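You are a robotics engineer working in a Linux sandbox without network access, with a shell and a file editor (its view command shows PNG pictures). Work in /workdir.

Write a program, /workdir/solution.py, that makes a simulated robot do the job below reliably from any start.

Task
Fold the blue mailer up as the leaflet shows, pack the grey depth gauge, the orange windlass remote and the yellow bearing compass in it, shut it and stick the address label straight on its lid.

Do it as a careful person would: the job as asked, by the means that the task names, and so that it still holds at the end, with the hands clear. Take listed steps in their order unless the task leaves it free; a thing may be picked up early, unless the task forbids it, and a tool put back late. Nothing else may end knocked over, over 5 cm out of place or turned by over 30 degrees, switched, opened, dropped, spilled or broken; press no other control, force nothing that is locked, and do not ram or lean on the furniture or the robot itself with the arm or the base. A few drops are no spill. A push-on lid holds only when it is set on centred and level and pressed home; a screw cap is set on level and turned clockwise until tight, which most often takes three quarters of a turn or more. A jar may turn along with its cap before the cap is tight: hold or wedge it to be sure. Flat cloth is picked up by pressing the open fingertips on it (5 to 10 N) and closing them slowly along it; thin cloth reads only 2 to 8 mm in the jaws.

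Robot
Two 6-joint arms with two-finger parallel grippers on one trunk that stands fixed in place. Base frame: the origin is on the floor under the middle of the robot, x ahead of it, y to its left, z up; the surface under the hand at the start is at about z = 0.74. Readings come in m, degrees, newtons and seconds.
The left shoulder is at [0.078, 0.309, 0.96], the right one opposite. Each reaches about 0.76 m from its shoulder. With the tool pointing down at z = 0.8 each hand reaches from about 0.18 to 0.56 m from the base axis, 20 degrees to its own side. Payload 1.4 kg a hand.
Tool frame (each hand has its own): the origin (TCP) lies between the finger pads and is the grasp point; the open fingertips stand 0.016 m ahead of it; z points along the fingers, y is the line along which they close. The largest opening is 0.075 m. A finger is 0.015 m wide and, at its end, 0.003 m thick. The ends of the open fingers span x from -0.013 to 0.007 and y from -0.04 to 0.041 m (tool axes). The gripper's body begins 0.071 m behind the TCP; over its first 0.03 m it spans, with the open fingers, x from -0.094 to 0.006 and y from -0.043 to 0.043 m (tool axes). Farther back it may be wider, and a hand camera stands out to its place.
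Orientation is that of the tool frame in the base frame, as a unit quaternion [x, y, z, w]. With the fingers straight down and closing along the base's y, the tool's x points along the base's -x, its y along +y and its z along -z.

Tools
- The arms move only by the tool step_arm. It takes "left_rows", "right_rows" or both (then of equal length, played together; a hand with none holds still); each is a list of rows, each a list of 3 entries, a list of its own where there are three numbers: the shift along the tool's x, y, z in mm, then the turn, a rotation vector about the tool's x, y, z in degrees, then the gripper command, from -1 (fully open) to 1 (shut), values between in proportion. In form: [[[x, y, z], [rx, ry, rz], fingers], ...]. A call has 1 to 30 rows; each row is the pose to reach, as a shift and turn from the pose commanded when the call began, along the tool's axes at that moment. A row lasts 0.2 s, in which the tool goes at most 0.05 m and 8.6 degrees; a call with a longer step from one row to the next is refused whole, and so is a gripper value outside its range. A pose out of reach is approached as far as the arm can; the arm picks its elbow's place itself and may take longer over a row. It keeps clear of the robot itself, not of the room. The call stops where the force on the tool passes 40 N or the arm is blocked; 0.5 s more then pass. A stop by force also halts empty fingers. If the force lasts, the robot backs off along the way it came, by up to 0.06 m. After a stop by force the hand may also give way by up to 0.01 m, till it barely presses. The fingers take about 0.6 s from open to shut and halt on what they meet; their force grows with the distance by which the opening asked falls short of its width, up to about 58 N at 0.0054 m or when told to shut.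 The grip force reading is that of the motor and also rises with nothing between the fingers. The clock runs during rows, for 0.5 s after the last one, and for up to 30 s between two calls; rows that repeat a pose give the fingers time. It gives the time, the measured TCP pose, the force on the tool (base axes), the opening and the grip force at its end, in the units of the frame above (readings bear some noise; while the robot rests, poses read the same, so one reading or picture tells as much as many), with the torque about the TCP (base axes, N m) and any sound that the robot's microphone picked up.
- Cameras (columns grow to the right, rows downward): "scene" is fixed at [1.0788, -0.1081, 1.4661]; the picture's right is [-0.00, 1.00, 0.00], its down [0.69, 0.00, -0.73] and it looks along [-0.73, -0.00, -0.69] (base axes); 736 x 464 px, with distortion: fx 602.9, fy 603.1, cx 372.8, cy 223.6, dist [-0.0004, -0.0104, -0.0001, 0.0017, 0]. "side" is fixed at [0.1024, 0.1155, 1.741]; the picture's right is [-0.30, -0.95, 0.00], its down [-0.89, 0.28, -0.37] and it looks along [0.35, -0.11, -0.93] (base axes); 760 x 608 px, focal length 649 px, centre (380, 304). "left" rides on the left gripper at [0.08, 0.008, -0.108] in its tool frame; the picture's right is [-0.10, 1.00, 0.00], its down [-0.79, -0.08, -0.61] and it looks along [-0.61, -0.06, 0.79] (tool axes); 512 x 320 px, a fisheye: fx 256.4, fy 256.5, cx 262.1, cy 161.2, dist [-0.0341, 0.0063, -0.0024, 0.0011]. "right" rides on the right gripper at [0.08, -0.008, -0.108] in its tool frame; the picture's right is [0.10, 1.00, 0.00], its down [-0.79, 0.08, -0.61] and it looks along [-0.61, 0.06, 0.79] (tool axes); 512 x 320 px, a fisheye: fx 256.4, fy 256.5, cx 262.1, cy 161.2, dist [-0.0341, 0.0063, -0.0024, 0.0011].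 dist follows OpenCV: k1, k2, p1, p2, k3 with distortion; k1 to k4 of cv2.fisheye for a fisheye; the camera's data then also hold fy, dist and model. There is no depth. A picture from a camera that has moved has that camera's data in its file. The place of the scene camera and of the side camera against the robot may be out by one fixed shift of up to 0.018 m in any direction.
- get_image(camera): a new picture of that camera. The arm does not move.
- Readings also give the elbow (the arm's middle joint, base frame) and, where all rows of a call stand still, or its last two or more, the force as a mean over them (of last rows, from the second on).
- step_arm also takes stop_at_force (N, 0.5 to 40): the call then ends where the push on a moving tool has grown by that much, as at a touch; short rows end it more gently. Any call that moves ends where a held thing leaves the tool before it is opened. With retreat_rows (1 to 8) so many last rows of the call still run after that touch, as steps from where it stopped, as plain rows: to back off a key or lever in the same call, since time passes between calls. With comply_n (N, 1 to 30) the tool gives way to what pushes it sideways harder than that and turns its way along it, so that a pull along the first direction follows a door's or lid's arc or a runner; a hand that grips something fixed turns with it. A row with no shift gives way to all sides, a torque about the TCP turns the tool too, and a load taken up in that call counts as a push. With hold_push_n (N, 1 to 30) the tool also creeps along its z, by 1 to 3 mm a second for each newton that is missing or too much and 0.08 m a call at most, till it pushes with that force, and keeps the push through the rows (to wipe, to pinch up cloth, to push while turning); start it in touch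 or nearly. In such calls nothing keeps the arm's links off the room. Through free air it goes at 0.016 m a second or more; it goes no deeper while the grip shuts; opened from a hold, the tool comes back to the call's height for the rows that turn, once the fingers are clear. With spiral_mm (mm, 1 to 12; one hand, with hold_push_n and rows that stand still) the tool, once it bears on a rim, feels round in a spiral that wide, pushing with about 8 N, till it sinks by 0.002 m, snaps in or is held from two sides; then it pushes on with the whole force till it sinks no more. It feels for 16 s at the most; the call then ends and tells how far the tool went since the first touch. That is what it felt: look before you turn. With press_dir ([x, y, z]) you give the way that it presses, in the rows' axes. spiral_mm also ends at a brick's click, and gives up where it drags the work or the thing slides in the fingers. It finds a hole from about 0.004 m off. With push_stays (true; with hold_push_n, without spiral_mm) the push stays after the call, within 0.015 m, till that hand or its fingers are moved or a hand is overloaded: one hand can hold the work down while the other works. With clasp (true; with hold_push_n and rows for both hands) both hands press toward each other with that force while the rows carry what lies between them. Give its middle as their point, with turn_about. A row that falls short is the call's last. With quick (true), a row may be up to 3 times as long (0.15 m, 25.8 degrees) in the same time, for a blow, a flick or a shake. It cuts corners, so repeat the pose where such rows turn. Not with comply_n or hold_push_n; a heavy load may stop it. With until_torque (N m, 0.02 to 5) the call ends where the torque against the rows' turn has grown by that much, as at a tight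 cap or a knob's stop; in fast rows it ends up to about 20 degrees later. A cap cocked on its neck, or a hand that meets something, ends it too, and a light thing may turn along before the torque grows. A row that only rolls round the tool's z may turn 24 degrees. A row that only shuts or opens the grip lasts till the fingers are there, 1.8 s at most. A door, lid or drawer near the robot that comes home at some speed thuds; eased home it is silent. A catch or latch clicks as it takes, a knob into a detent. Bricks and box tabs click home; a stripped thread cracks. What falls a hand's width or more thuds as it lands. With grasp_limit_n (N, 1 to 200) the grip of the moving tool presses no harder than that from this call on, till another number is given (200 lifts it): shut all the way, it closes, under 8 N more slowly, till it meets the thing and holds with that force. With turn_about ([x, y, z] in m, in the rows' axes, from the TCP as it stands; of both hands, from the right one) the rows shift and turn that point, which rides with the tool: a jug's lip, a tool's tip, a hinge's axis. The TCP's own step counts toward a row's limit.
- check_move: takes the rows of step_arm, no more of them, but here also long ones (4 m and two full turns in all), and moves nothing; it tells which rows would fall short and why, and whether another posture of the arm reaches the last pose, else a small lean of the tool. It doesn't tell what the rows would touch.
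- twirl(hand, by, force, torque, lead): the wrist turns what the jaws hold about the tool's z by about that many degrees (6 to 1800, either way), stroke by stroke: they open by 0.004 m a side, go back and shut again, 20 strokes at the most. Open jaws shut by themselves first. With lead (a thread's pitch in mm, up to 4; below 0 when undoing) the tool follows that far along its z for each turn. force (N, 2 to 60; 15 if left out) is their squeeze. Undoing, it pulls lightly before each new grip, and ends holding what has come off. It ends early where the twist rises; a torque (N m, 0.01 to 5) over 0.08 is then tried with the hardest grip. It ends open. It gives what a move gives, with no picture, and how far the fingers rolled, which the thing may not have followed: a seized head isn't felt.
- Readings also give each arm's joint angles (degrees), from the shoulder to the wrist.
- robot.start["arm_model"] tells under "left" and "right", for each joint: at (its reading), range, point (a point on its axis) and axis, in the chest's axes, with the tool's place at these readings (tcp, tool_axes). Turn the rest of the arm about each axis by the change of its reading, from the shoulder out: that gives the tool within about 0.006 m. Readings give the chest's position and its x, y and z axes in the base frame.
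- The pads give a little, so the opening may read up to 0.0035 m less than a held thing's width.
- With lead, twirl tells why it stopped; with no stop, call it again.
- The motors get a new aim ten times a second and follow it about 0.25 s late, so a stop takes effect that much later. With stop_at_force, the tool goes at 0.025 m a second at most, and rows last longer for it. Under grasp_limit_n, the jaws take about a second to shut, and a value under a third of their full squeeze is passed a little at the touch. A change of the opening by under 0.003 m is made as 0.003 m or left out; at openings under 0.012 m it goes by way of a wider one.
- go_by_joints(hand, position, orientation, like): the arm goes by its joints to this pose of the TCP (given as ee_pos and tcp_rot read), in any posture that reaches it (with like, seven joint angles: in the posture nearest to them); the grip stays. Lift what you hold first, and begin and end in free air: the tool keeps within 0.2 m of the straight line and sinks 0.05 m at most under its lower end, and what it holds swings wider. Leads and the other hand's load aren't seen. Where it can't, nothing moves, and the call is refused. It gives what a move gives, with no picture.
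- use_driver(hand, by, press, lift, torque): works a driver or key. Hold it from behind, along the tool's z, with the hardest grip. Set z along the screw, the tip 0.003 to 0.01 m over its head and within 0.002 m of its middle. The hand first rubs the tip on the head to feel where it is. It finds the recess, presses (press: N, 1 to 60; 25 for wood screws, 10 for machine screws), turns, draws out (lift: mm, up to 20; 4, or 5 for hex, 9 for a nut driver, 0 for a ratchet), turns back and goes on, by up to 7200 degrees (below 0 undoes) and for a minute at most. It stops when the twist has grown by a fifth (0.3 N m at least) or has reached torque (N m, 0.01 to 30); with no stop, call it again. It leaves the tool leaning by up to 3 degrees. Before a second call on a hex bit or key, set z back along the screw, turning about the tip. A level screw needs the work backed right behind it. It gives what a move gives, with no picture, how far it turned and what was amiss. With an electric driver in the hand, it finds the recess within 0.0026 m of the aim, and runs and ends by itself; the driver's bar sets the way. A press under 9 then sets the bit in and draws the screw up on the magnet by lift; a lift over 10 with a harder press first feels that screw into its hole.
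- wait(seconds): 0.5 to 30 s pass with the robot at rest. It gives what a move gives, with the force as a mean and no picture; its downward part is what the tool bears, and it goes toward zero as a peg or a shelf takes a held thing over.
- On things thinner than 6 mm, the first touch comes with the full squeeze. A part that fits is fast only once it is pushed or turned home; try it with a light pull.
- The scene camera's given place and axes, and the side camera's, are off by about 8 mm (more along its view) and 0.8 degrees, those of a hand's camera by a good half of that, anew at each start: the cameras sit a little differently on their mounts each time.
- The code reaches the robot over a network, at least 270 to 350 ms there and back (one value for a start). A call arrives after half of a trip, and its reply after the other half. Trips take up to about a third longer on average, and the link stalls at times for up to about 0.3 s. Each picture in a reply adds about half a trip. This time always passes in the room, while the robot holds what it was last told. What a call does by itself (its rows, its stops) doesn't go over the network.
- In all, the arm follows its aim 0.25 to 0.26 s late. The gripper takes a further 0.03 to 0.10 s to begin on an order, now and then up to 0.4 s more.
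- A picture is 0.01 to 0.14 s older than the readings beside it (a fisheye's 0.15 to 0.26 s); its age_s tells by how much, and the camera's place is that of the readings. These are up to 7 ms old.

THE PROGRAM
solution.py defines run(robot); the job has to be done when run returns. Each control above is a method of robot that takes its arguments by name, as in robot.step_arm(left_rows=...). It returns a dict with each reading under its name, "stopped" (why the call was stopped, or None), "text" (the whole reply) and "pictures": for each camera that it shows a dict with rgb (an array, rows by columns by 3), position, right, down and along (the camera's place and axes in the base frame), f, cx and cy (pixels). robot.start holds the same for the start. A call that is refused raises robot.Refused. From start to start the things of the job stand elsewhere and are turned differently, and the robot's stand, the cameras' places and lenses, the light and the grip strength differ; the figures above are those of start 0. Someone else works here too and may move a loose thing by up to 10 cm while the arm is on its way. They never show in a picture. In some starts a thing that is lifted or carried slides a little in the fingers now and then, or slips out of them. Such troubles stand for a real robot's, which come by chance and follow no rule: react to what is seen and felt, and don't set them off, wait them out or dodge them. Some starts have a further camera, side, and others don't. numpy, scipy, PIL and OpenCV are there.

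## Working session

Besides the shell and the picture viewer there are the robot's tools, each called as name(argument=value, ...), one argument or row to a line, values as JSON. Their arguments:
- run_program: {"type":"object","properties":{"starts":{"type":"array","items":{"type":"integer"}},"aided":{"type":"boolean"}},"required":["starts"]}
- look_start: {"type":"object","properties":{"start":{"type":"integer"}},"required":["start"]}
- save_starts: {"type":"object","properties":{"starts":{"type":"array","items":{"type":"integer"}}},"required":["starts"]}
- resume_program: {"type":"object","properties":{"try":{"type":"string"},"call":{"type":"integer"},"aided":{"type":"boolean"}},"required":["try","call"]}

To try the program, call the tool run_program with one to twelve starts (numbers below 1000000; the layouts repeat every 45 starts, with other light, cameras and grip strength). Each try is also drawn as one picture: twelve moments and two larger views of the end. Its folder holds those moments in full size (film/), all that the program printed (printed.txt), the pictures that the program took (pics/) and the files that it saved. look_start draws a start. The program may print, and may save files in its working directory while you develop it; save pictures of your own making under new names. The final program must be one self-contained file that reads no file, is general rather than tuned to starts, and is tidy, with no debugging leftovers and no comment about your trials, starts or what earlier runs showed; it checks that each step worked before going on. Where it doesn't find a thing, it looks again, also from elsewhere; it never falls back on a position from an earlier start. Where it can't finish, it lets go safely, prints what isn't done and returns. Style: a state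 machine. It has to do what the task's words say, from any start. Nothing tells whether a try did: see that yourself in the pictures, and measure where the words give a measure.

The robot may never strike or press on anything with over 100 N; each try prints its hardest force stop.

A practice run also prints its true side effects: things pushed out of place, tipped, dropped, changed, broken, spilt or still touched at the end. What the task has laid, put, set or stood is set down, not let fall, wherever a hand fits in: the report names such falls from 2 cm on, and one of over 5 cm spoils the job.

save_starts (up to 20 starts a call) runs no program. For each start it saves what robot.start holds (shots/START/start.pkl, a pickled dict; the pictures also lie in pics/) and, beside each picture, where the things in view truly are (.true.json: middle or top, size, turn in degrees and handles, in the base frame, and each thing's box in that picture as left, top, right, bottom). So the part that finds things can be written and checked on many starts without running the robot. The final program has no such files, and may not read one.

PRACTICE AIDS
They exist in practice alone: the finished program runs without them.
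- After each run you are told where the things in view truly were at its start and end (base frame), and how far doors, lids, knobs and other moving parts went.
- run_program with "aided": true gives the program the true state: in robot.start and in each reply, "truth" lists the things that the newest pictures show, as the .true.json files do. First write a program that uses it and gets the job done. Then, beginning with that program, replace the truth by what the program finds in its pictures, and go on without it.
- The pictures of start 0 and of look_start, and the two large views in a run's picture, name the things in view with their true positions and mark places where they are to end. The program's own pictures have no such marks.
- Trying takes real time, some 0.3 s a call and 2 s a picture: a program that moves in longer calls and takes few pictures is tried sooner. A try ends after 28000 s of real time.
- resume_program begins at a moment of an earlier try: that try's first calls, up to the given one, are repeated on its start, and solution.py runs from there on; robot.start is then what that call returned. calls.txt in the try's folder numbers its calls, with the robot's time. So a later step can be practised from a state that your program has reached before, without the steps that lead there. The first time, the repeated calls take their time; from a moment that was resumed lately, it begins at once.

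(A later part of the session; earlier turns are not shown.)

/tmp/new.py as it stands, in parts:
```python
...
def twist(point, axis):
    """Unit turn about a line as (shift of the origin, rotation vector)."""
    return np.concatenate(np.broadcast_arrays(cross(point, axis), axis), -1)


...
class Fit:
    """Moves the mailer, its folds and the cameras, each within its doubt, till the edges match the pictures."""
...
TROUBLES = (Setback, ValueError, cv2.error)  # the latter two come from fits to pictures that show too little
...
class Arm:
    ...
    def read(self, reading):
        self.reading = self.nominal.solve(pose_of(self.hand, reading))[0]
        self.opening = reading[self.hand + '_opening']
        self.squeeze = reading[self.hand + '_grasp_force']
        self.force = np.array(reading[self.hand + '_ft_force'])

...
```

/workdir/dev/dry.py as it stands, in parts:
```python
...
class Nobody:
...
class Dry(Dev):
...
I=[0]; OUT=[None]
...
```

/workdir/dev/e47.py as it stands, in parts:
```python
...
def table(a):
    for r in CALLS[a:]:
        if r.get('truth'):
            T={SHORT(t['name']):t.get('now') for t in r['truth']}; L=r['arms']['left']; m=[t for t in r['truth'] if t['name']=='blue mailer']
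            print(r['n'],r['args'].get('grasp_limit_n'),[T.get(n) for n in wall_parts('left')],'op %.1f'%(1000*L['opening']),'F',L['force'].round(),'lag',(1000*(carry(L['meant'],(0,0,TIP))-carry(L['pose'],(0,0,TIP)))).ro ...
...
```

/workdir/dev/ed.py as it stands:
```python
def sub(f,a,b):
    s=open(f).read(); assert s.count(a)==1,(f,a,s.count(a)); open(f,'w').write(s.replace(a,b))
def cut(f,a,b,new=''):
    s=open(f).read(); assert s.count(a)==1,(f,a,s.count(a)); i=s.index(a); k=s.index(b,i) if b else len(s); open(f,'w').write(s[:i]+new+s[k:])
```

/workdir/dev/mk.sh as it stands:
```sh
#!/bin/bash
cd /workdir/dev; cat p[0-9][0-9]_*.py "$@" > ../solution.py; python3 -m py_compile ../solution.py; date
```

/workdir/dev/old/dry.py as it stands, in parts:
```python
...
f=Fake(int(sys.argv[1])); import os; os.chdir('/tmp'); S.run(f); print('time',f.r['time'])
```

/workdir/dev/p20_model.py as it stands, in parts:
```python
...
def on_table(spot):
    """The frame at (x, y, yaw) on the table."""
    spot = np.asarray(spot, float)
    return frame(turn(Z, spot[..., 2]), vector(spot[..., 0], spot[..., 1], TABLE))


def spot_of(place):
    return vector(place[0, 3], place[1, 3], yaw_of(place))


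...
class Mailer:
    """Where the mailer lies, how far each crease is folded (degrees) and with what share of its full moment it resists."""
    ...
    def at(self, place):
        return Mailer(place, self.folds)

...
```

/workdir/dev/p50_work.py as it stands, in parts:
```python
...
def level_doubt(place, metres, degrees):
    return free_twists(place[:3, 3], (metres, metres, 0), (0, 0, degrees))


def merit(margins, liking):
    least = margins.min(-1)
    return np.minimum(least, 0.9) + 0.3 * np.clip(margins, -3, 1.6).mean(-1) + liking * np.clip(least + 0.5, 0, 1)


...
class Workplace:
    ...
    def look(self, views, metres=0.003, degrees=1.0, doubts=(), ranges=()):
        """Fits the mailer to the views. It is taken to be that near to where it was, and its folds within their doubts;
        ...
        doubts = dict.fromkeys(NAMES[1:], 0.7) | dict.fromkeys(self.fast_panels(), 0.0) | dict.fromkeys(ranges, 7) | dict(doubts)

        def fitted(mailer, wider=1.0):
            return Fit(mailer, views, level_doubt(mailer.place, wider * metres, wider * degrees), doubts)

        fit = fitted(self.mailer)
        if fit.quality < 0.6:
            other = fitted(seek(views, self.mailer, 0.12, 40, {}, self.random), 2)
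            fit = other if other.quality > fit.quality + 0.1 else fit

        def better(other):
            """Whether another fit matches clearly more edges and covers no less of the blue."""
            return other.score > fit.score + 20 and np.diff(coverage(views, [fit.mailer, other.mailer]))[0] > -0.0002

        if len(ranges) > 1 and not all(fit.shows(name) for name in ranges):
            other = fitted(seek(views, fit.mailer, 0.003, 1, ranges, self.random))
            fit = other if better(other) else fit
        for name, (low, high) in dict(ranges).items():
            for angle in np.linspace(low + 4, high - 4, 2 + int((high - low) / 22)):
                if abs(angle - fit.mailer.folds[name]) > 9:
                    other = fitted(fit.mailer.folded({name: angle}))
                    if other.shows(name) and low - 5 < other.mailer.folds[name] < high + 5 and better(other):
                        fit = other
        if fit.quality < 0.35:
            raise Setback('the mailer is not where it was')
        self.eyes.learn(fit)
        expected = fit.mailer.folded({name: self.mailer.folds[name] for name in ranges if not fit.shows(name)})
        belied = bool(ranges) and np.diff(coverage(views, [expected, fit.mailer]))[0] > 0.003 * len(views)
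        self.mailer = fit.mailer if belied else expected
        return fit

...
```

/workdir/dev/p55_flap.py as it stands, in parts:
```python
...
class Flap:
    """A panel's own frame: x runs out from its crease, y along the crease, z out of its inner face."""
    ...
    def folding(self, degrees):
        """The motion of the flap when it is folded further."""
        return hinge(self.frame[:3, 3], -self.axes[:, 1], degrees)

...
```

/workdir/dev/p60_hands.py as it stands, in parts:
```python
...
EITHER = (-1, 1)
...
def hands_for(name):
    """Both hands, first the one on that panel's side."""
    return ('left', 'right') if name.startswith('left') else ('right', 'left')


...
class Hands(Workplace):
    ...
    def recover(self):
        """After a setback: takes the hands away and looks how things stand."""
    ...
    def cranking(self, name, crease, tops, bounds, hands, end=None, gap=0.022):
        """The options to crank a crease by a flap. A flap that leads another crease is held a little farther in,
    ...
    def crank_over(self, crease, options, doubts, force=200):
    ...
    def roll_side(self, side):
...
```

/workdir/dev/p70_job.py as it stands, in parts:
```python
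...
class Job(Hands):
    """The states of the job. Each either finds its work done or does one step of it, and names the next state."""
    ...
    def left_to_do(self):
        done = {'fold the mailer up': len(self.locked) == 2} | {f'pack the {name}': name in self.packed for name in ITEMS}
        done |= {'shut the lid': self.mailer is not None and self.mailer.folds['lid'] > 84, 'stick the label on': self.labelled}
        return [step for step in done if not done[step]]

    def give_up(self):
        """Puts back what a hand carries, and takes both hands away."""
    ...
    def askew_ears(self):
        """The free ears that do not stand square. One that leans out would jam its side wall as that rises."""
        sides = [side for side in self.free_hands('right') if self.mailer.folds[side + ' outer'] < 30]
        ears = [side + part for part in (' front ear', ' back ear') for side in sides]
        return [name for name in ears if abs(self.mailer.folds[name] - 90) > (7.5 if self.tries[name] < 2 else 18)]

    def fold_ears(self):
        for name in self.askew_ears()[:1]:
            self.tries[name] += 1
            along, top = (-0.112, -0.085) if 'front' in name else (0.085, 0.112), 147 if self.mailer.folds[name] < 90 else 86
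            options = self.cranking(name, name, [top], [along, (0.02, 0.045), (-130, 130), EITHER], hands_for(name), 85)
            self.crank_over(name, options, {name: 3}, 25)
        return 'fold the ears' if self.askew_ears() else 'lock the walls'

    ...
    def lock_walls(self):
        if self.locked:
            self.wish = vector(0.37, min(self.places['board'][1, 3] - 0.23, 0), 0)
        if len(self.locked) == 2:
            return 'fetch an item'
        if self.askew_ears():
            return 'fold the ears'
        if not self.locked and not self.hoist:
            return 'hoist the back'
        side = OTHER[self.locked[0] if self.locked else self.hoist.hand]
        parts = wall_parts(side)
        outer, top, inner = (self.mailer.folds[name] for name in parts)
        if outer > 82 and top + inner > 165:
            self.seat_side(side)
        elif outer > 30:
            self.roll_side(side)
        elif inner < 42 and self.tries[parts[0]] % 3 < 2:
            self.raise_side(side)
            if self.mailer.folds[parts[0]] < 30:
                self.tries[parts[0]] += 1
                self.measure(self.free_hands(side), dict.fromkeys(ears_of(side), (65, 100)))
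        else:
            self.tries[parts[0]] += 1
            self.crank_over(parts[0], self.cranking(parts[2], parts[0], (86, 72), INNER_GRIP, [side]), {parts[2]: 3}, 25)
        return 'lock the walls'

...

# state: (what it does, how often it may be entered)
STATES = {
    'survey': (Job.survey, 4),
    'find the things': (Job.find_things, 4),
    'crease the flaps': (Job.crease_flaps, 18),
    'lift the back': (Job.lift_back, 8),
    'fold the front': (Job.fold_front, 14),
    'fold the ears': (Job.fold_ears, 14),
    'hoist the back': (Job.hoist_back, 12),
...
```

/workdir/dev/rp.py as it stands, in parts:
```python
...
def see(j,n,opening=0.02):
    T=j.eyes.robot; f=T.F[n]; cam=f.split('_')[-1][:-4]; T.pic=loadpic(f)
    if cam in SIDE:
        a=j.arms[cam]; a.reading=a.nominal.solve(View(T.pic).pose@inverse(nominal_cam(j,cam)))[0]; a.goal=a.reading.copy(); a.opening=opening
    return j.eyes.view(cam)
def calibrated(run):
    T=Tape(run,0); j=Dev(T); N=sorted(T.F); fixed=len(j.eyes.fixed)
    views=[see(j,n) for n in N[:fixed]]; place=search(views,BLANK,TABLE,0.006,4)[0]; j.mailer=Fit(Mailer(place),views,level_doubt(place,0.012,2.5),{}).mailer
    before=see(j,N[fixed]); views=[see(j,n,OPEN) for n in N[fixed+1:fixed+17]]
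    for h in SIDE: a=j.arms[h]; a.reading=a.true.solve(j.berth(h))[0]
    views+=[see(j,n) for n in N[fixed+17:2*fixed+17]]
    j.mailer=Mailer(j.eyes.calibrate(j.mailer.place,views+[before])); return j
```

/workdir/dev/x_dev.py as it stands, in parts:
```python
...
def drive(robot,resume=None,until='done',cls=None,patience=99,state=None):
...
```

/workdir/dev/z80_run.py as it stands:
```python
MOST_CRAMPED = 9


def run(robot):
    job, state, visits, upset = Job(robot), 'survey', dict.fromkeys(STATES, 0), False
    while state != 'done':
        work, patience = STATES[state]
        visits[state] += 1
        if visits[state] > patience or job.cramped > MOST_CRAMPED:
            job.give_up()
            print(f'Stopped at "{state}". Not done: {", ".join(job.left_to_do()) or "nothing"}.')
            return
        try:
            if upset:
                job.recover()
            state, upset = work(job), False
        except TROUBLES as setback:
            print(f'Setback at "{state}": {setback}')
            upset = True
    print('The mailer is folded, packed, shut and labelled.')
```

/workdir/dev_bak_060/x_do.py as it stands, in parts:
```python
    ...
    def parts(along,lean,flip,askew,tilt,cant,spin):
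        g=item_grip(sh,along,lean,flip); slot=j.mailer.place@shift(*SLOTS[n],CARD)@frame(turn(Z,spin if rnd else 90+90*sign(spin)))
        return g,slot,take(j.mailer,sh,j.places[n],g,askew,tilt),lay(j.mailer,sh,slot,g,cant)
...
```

```bash
cd /workdir/dev; export OMP_NUM_THREADS=1 OPENBLAS_NUM_THREADS=1; python3 - <<'E'
from ed import sub
sub('p50_work.py','''def merit(margins, liking):''','''def rocked(mailer, degrees):
    """The mailer turned about its back crease, as when the weight of a low lid lifts its floor off the table."""
    return mailer.at(Flap(mailer, 'back').folding(-degrees) @ mailer.place)


def pressed_flat(mailer):
    """A rocked mailer as it will lie once a hand bears on its floor."""
    return mailer.at(on_table(spot_of(rocked(mailer, math.degrees(math.asin(mailer.place[2, 0]))).place)))


def merit(margins, liking):''')
sub('p50_work.py','''            fit = other if other.quality > fit.quality + 0.1 else fit

        def better''','''            fit = other if other.quality > fit.quality + 0.1 else fit
        if fit.quality < 0.5 and 10 < self.mailer.folds['back'] < 42:
            crease = Flap(self.mailer, 'back').frame
            rocking = np.c_[level_doubt(self.mailer.place, 0.008, 2), 0.08 * twist(crease[:3, 3], crease[:3, 1])]
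            other = max((Fit(rocked(self.mailer, share * self.mailer.folds['back']), views, rocking, doubts) for share in (0.3, 0.65, 1)),
                        key=lambda other: other.quality)
            fit = other if other.quality > fit.quality + 0.1 else fit

        def better''')
sub('p50_work.py',"self.mailer = fit.mailer if belied else expected","self.mailer = pressed_flat(fit.mailer if belied else expected)")
sub('p70_job.py','''        for name in self.askew_ears()[:1]:
            self.tries[name] += 1
            along, top = (-0.112, -0.085) if 'front' in name else (0.085, 0.112), 147 if self.mailer.folds[name] < 90 else 86
            options = self.cranking(name, name, [top], [along, (0.02, 0.045), (-130, 130), EITHER], hands_for(name), 85)
            self.crank_over(name, options, {name: 3}, 25)
''','''        """Stands the ears square; one that is bent too far back for one sweep of the wrist is first brought part of the way."""
        for name in self.askew_ears()[:1]:
            angle = self.mailer.folds[name]
            grip = [(-0.112, -0.085) if 'front' in name else (0.085, 0.112), (0.02, 0.045), (-130, 130), EITHER]
            if angle < -25 or (angle < 5 and self.cramped > 1):
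                options = self.cranking(name, name, [75, 40], grip, hands_for(name))
            else:
                self.tries[name] += 1
                options = self.cranking(name, name, [147 if angle < 90 else 86], grip, hands_for(name), 85)
            self.crank_over(name, options, {name: 3}, 25)
''')
sub('p70_job.py','''        elif outer > 30:
            self.roll_side(side)
''','''        elif outer > 30:
            self.tries[parts[1]] += 1
            if self.tries[parts[1]] > 3:
                return 'give up'
            self.roll_side(side)
''')
sub('z80_run.py',"(Job.lift_back, 8)","(Job.lift_back, 14)")
sub('z80_run.py',"(Job.fold_ears, 14)","(Job.fold_ears, 18)")
s=open('z80_run.py').read(); a=s.index('def run(robot)')
open('z80_run.py','w').write(s[:a]+'''def run(robot):
    job, state, visits, upset = Job(robot), 'survey', dict.fromkeys(STATES, 0), False
    while state in STATES:
        work, patience = STATES[state]
        visits[state] += 1
        if visits[state] > patience or job.cramped > MOST_CRAMPED:
            break
        try:
            if upset:
                job.recover()
            state, upset = work(job), False
        except TROUBLES as setback:
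            print(f'Setback at "{state}": {setback}')
            upset = True
    if state == 'done':
        print('The mailer is folded, packed, shut and labelled.')
    else:
        job.give_up()
        print(f'Stopped. Not done: {", ".join(job.left_to_do()) or "nothing"}.')
''')
sub('p70_job.py','''            if self.tries[parts[1]] > 3:
                return 'give up'
''','''            if self.tries[parts[1]] > 3:
                print(f'The {side} wall does not lock.')
                return 'stuck'
''')
E
cat > t127.py <<'E'
from rp import *
j=calibrated('086_start142')
j.mailer=Mailer(on_table((0.343,-0.08,15)),{'back':27,'left back ear':90,'right back ear':88,'left inner':15,'right inner':15})
for ns,op in (((242,243),.02),((247,248),.02),((249,250),.05),((256,257),.06),((261,262),.02),((267,268),.06),((283,284),.02),((289,290),.06),((294,295),.02),((306,307),.06)):
    views=[see(j,n,op) for n in ns]
    try: f=Job.look(j,views,ranges={'back':(-10,41)} if ns[0]==242 else ()); print(ns,'%.2f'%f.quality,'tilt %.0f'%np.degrees(np.arcsin(f.mailer.place[2,0])),spot_of(j.mailer.place).round(3),j.mailer.place[2].round(4),'%.0f'%j.mailer.folds['back'],flush=True)
    except Setback as e: print(ns,e)
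E
cat > t126.py <<'E'
import sys; sys.argv=sys.argv[:1]
from dry import *
class T(Dry):
    def survey(j):
        Dry.survey(j)
        j.mailer=Mailer(on_table((.357,-.01,-10)),{'front':93.9,'back':43.9,'left front ear':-38,'right front ear':-38,'left back ear':89,'right back ear':69,'left inner':15,'right inner':15})
        return 'fold the ears'
I[0]=6; t=time.time(); OUT[0]=open('/tmp/dry6.txt','w'); j,state,sets=drive(Nobody(6),cls=T,until='lock the walls',patience=3); print(state,sets,'%.0fs'%(time.time()-t),flush=True)
E
timeout 100 python3 t126.py > /tmp/t126.txt 2>&1 & timeout 100 python3 t127.py 2>&1 | tail -20; wait; tail -5 /tmp/t126.txt; cut -c1-220 /tmp/dry6.txt | tail -30; grep -n "def on_table" -A5 p20_model.py; grep -n "self.mailer = " p*.py | cut -c1-170
```

```text
(242, 243) 0.59 tilt -12 [ 0.337 -0.08  13.292] [0.   0.   1.   0.74] 21
(247, 248) 0.76 tilt -18 [ 0.338 -0.078 13.611] [0.   0.   1.   0.74] 19
(249, 250) 0.80 tilt -18 [ 0.338 -0.08  13.682] [0.   0.   1.   0.74] 19
(256, 257) 0.56 tilt -12 [ 0.335 -0.083 14.15 ] [0.   0.   1.   0.74] 19
(261, 262) 0.74 tilt -17 [ 0.337 -0.081 14.682] [0.   0.   1.   0.74] 18
(267, 268) 0.50 tilt -10 [ 0.333 -0.086 15.217] [0.   0.   1.   0.74] 17
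(283, 284) 0.80 tilt -16 [ 0.335 -0.082 15.082] [0.   0.   1.   0.74] 17
(289, 290) 0.63 tilt 0 [ 0.335 -0.084 15.905] [0.   0.   1.   0.74] 17
(294, 295) 0.80 tilt 0 [ 0.334 -0.084 15.975] [0.   0.   1.   0.74] 18
(306, 307) 0.72 tilt 0 [ 0.335 -0.084 15.877] [0.   0.   1.   0.74] 17
lock the walls [] 43s
# 0 survey t0 cpu1 | 
edge 0.12
# 0 fold the ears t0 cpu1 | 
  choose 0.7 r [-0.109, 0.035, -96.984, -0.956]  help 1.9 [-0.01, 0.14, 74.84, 6.12, 0.06] 4s
# 15 fold the ears t0 cpu5 | 
  choose 1.4 r [-0.106, 0.034, -86.363, 0.573]  help 1.9 [-0.01, 0.14, 61.89, 11.66, 0.04] 4s
# 29 fold the ears t0 cpu9 | 
  choose 0.9 l [-0.106, 0.032, 79.08, 0.236]  help 1.8 [-0.03, -0.03, -11.05, 14.2, 0.05] 18s
# 43 fold the ears t0 cpu27 | 
  choose 1.3 l [-0.106, 0.033, 88.975, -0.967]  help 1.9 [-0.01, -0.15, 97.51, -40.0, 0.05] 4s
# 56 fold the ears t0 cpu32 | 
  choose -0.6 l [0.095, 0.045, 2.37, 0.277] [-0.6  2.   2.   1.9  1.4 -0.6  0.9  2.2] 2s
  station 0.9 (0.286 -0.071 11) r 3s
  choose 1.7 r [0.101, 0.038, 39.861, 0.013]  2s
  slide True (0.286 -0.071 11) -> (0.286 -0.071 11)
  choose 0.9 r [0.106, 0.033, 14.492, 0.504]  help 1.6 [0.01, 0.15, -97.33, -40.0, 0.04] 3s
11:def on_table(spot):
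12-    """The frame at (x, y, yaw) on the table."""
13-    spot = np.asarray(spot, float)
14-    return frame(turn(Z, spot[..., 2]), vector(spot[..., 0], spot[..., 1], TABLE))
15-
16-
p30_fit.py:118:        self.mailer = mailer
p30_fit.py:165:        self.mailer = Mailer(twisted(self.start.place, self.place_doubt @ self.x[self.part(0)]), zip(NAMES[1:], folds))
p50_work.py:64:        self.mailer = None
p50_work.py:209:        self.mailer = pressed_flat(fit.mailer if belied else expected)
p50_work.py:288:        self.mailer = Mailer(self.eyes.calibrate(self.mailer.place, views + [before]))
p60_hands.py:200:                self.mailer = self.mailer.at(on_table(spot_of(passed.card.place)))
p60_hands.py:204:        self.mailer = steps['work'][-1].card
p60_hands.py:287:        self.mailer = self.mailer.folded({'back': hoist.down[-1].card.folds['back']})
p60_hands.py:293:        self.mailer = self.mailer.folded(expected)
p60_hands.py:437:        self.mailer = self.mailer.folded({top: 54})
p60_hands.py:466:                self.mailer = self.mailer.folded({side + ' top': 54, side + ' inner': 62})
p60_hands.py:470:        self.mailer = self.mailer.folded(standing | dict.fromkeys(ears_of(side), 90) | {'front': 88.5, 'back': 89})
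p70_job.py:225:        self.mailer = self.mailer.folded({'back': 88})
p70_job.py:445:        self.mailer = steps['tip'][-1].card
p70_job.py:447:        self.mailer = self.mailer.folded({'lid': 88, 'tuck': 92})
p70_job.py:461:        self.mailer = guesses[coverage(fitted, guesses).argmax()]
Traceback (most recent call last):
  File "<stdin>", line 49, in <module>
  File "/workdir/dev/ed.py", line 2, in sub
    s=open(f).read(); assert s.count(a)==1,(f,a,s.count(a)); open(f,'w').write(s.replace(a,b))
                             ^^^^^^^^^^^^^
AssertionError: ('z80_run.py', '(Job.lift_back, 8)', 0)
```

```bash
cd /workdir/dev; export OMP_NUM_THREADS=1 OPENBLAS_NUM_THREADS=1; python3 - <<'E'
from ed import sub
sub('p70_job.py',"(Job.lift_back, 8)","(Job.lift_back, 14)")
sub('p70_job.py',"(Job.fold_ears, 14)","(Job.fold_ears, 18)")
s=open('z80_run.py').read(); a=s.index('def run(robot)')
open('z80_run.py','w').write(s[:a]+'''def run(robot):
    job, state, visits, upset = Job(robot), 'survey', dict.fromkeys(STATES, 0), False
    while state in STATES:
        work, patience = STATES[state]
        visits[state] += 1
        if visits[state] > patience or job.cramped > MOST_CRAMPED:
            break
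        try:
            if upset:
                job.recover()
            state, upset = work(job), False
        except TROUBLES as setback:
            print(f'Setback at "{state}": {setback}')
            upset = True
    if state == 'done':
        print('The mailer is folded, packed, shut and labelled.')
    else:
        job.give_up()
        print(f'Stopped. Not done: {", ".join(job.left_to_do()) or "nothing"}.')
''')
sub('p70_job.py','''            if self.tries[parts[1]] > 3:
                return 'give up'
''','''            if self.tries[parts[1]] > 5:
                print(f'The {side} wall does not lock.')
                return 'stuck'
''')
sub('p70_job.py',"# state: (what it does, how often it may be entered)","# state: (what it does, how often it may be entered); the job ends in 'done' or 'stuck'")
E
./mk.sh z80_run.py; for f in p[0-9][0-9]_*.py z80_run.py; do diff bak_d/$f $f; done; cd /workdir; python3 -c "
import solution as s, numpy as np
m=s.Mailer(s.on_table((.3,.02,-23)),{'back':89}); print(abs(s.pressed_flat(m).place-m.place).max(), s.pressed_flat(m).folds==m.folds, s.pressed_flat(m).efforts if hasattr(m,'efforts') else None)"; grep -n "class Mailer" -A28 solution.py; grep -n "open(\|pickle\|truth\|start [0-9]" solution.py; cp solution.py keep/final_e.py
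```

```text
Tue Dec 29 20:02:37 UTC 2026
11a12,21
> def rocked(mailer, degrees):
>     """The mailer turned about its back crease, as when the weight of a low lid lifts its floor off the table."""
>     return mailer.at(Flap(mailer, 'back').folding(-degrees) @ mailer.place)
> 
> 
> def pressed_flat(mailer):
>     """A rocked mailer as it will lie once a hand bears on its floor."""
>     return mailer.at(on_table(spot_of(rocked(mailer, math.degrees(math.asin(mailer.place[2, 0]))).place)))
> 
> 
173a184,189
>         if fit.quality < 0.5 and 10 < self.mailer.folds['back'] < 42:
>             crease = Flap(self.mailer, 'back').frame
>             rocking = np.c_[level_doubt(self.mailer.place, 0.008, 2), 0.08 * twist(crease[:3, 3], crease[:3, 1])]
>             other = max((Fit(rocked(self.mailer, share * self.mailer.folds['back']), views, rocking, doubts) for share in (0.3, 0.65, 1)),
>                         key=lambda other: other.quality)
>             fit = other if other.quality > fit.quality + 0.1 else fit
193c209
<         self.mailer = fit.mailer if belied else expected
---
>         self.mailer = pressed_flat(fit.mailer if belied else expected)
197a198
>         """Stands the ears square; one that is bent too far back for one sweep of the wrist is first brought part of the way."""
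199,201c200,206
<             self.tries[name] += 1
<             along, top = (-0.112, -0.085) if 'front' in name else (0.085, 0.112), 147 if self.mailer.folds[name] < 90 else 86
<             options = self.cranking(name, name, [top], [along, (0.02, 0.045), (-130, 130), EITHER], hands_for(name), 85)
---
>             angle = self.mailer.folds[name]
>             grip = [(-0.112, -0.085) if 'front' in name else (0.085, 0.112), (0.02, 0.045), (-130, 130), EITHER]
>             if angle < -25 or (angle < 5 and self.cramped > 1):
>                 options = self.cranking(name, name, [75, 40], grip, hands_for(name))
>             else:
>                 self.tries[name] += 1
>                 options = self.cranking(name, name, [147 if angle < 90 else 86], grip, hands_for(name), 85)
247a253,256
>             self.tries[parts[1]] += 1
>             if self.tries[parts[1]] > 5:
>                 print(f'The {side} wall does not lock.')
>                 return 'stuck'
557c566
< # state: (what it does, how often it may be entered)
---
> # state: (what it does, how often it may be entered); the job ends in 'done' or 'stuck'
562c571
<     'lift the back': (Job.lift_back, 8),
---
>     'lift the back': (Job.lift_back, 14),
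564c573
<     'fold the ears': (Job.fold_ears, 14),
---
>     'fold the ears': (Job.fold_ears, 18),
6c6
<     while state != 'done':
---
>     while state in STATES:
10,12c10
<             job.give_up()
<             print(f'Stopped at "{state}". Not done: {", ".join(job.left_to_do()) or "nothing"}.')
<             return
---
>             break
20c18,22
<     print('The mailer is folded, packed, shut and labelled.')
---
>     if state == 'done':
>         print('The mailer is folded, packed, shut and labelled.')
>     else:
>         job.give_up()
>         print(f'Stopped. Not done: {", ".join(job.left_to_do()) or "nothing"}.')
0.0 True {'front': 0.0, 'back': 0.0, 'lid': 0.0, 'tuck': 0.0, 'left front ear': 0.0, 'left back ear': 0.0, 'left outer': 0.0, 'left top': 0.0, 'left inner': 0.0, 'left wing': 0.0, 'right front ear': 0.0, 'right back ear': 0.0, 'right outer': 0.0, 'right top': 0.0, 'right inner': 0.0, 'right wing': 0.0}
316:class Mailer:
317-    """Where the mailer lies, how far each crease is folded (degrees) and with what share of its full moment it resists."""
318-
319-    def __init__(self, place, folds=()):
320-        self.place = place
321-        self.folds = {name: 0.0 for name in NAMES[1:]} | dict(folds)
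322-        self.efforts = dict.fromkeys(self.folds, 0.0)
323-
324-    def folded(self, folds):
325-        return Mailer(self.place, self.folds | folds)
326-
327-    def at(self, place):
328-        return Mailer(place, self.folds)
329-
330-    def frames(self):
331-        """For each panel the frame that takes it from the flat blank to where it is."""
332-        frames = [self.place]
333-        for name, own in zip(NAMES[1:], hinge(CREASE_POINTS[1:], CREASE_AXES[1:], list(self.folds.values()))):
334-            frames.append(frames[NAMES.index(PANELS[name][0])] @ own)
335-        return np.array(frames)
336-
337-    def panel(self, name):
338-        return self.frames()[NAMES.index(name)]
339-
340-
341-# ---------------------------------------------------------------- pictures
342-
343-COLOURS = {'wood': (0.27, -0.3), 'green': (-0.31, -0.13), 'blue': (-0.4, 0.35), 'teal': (-0.7, 0.12),
344-           'orange': (0.66, -0.76), 'yellow': (0.17, -1.1), 'grey': (-0.03, -0.02)}
```

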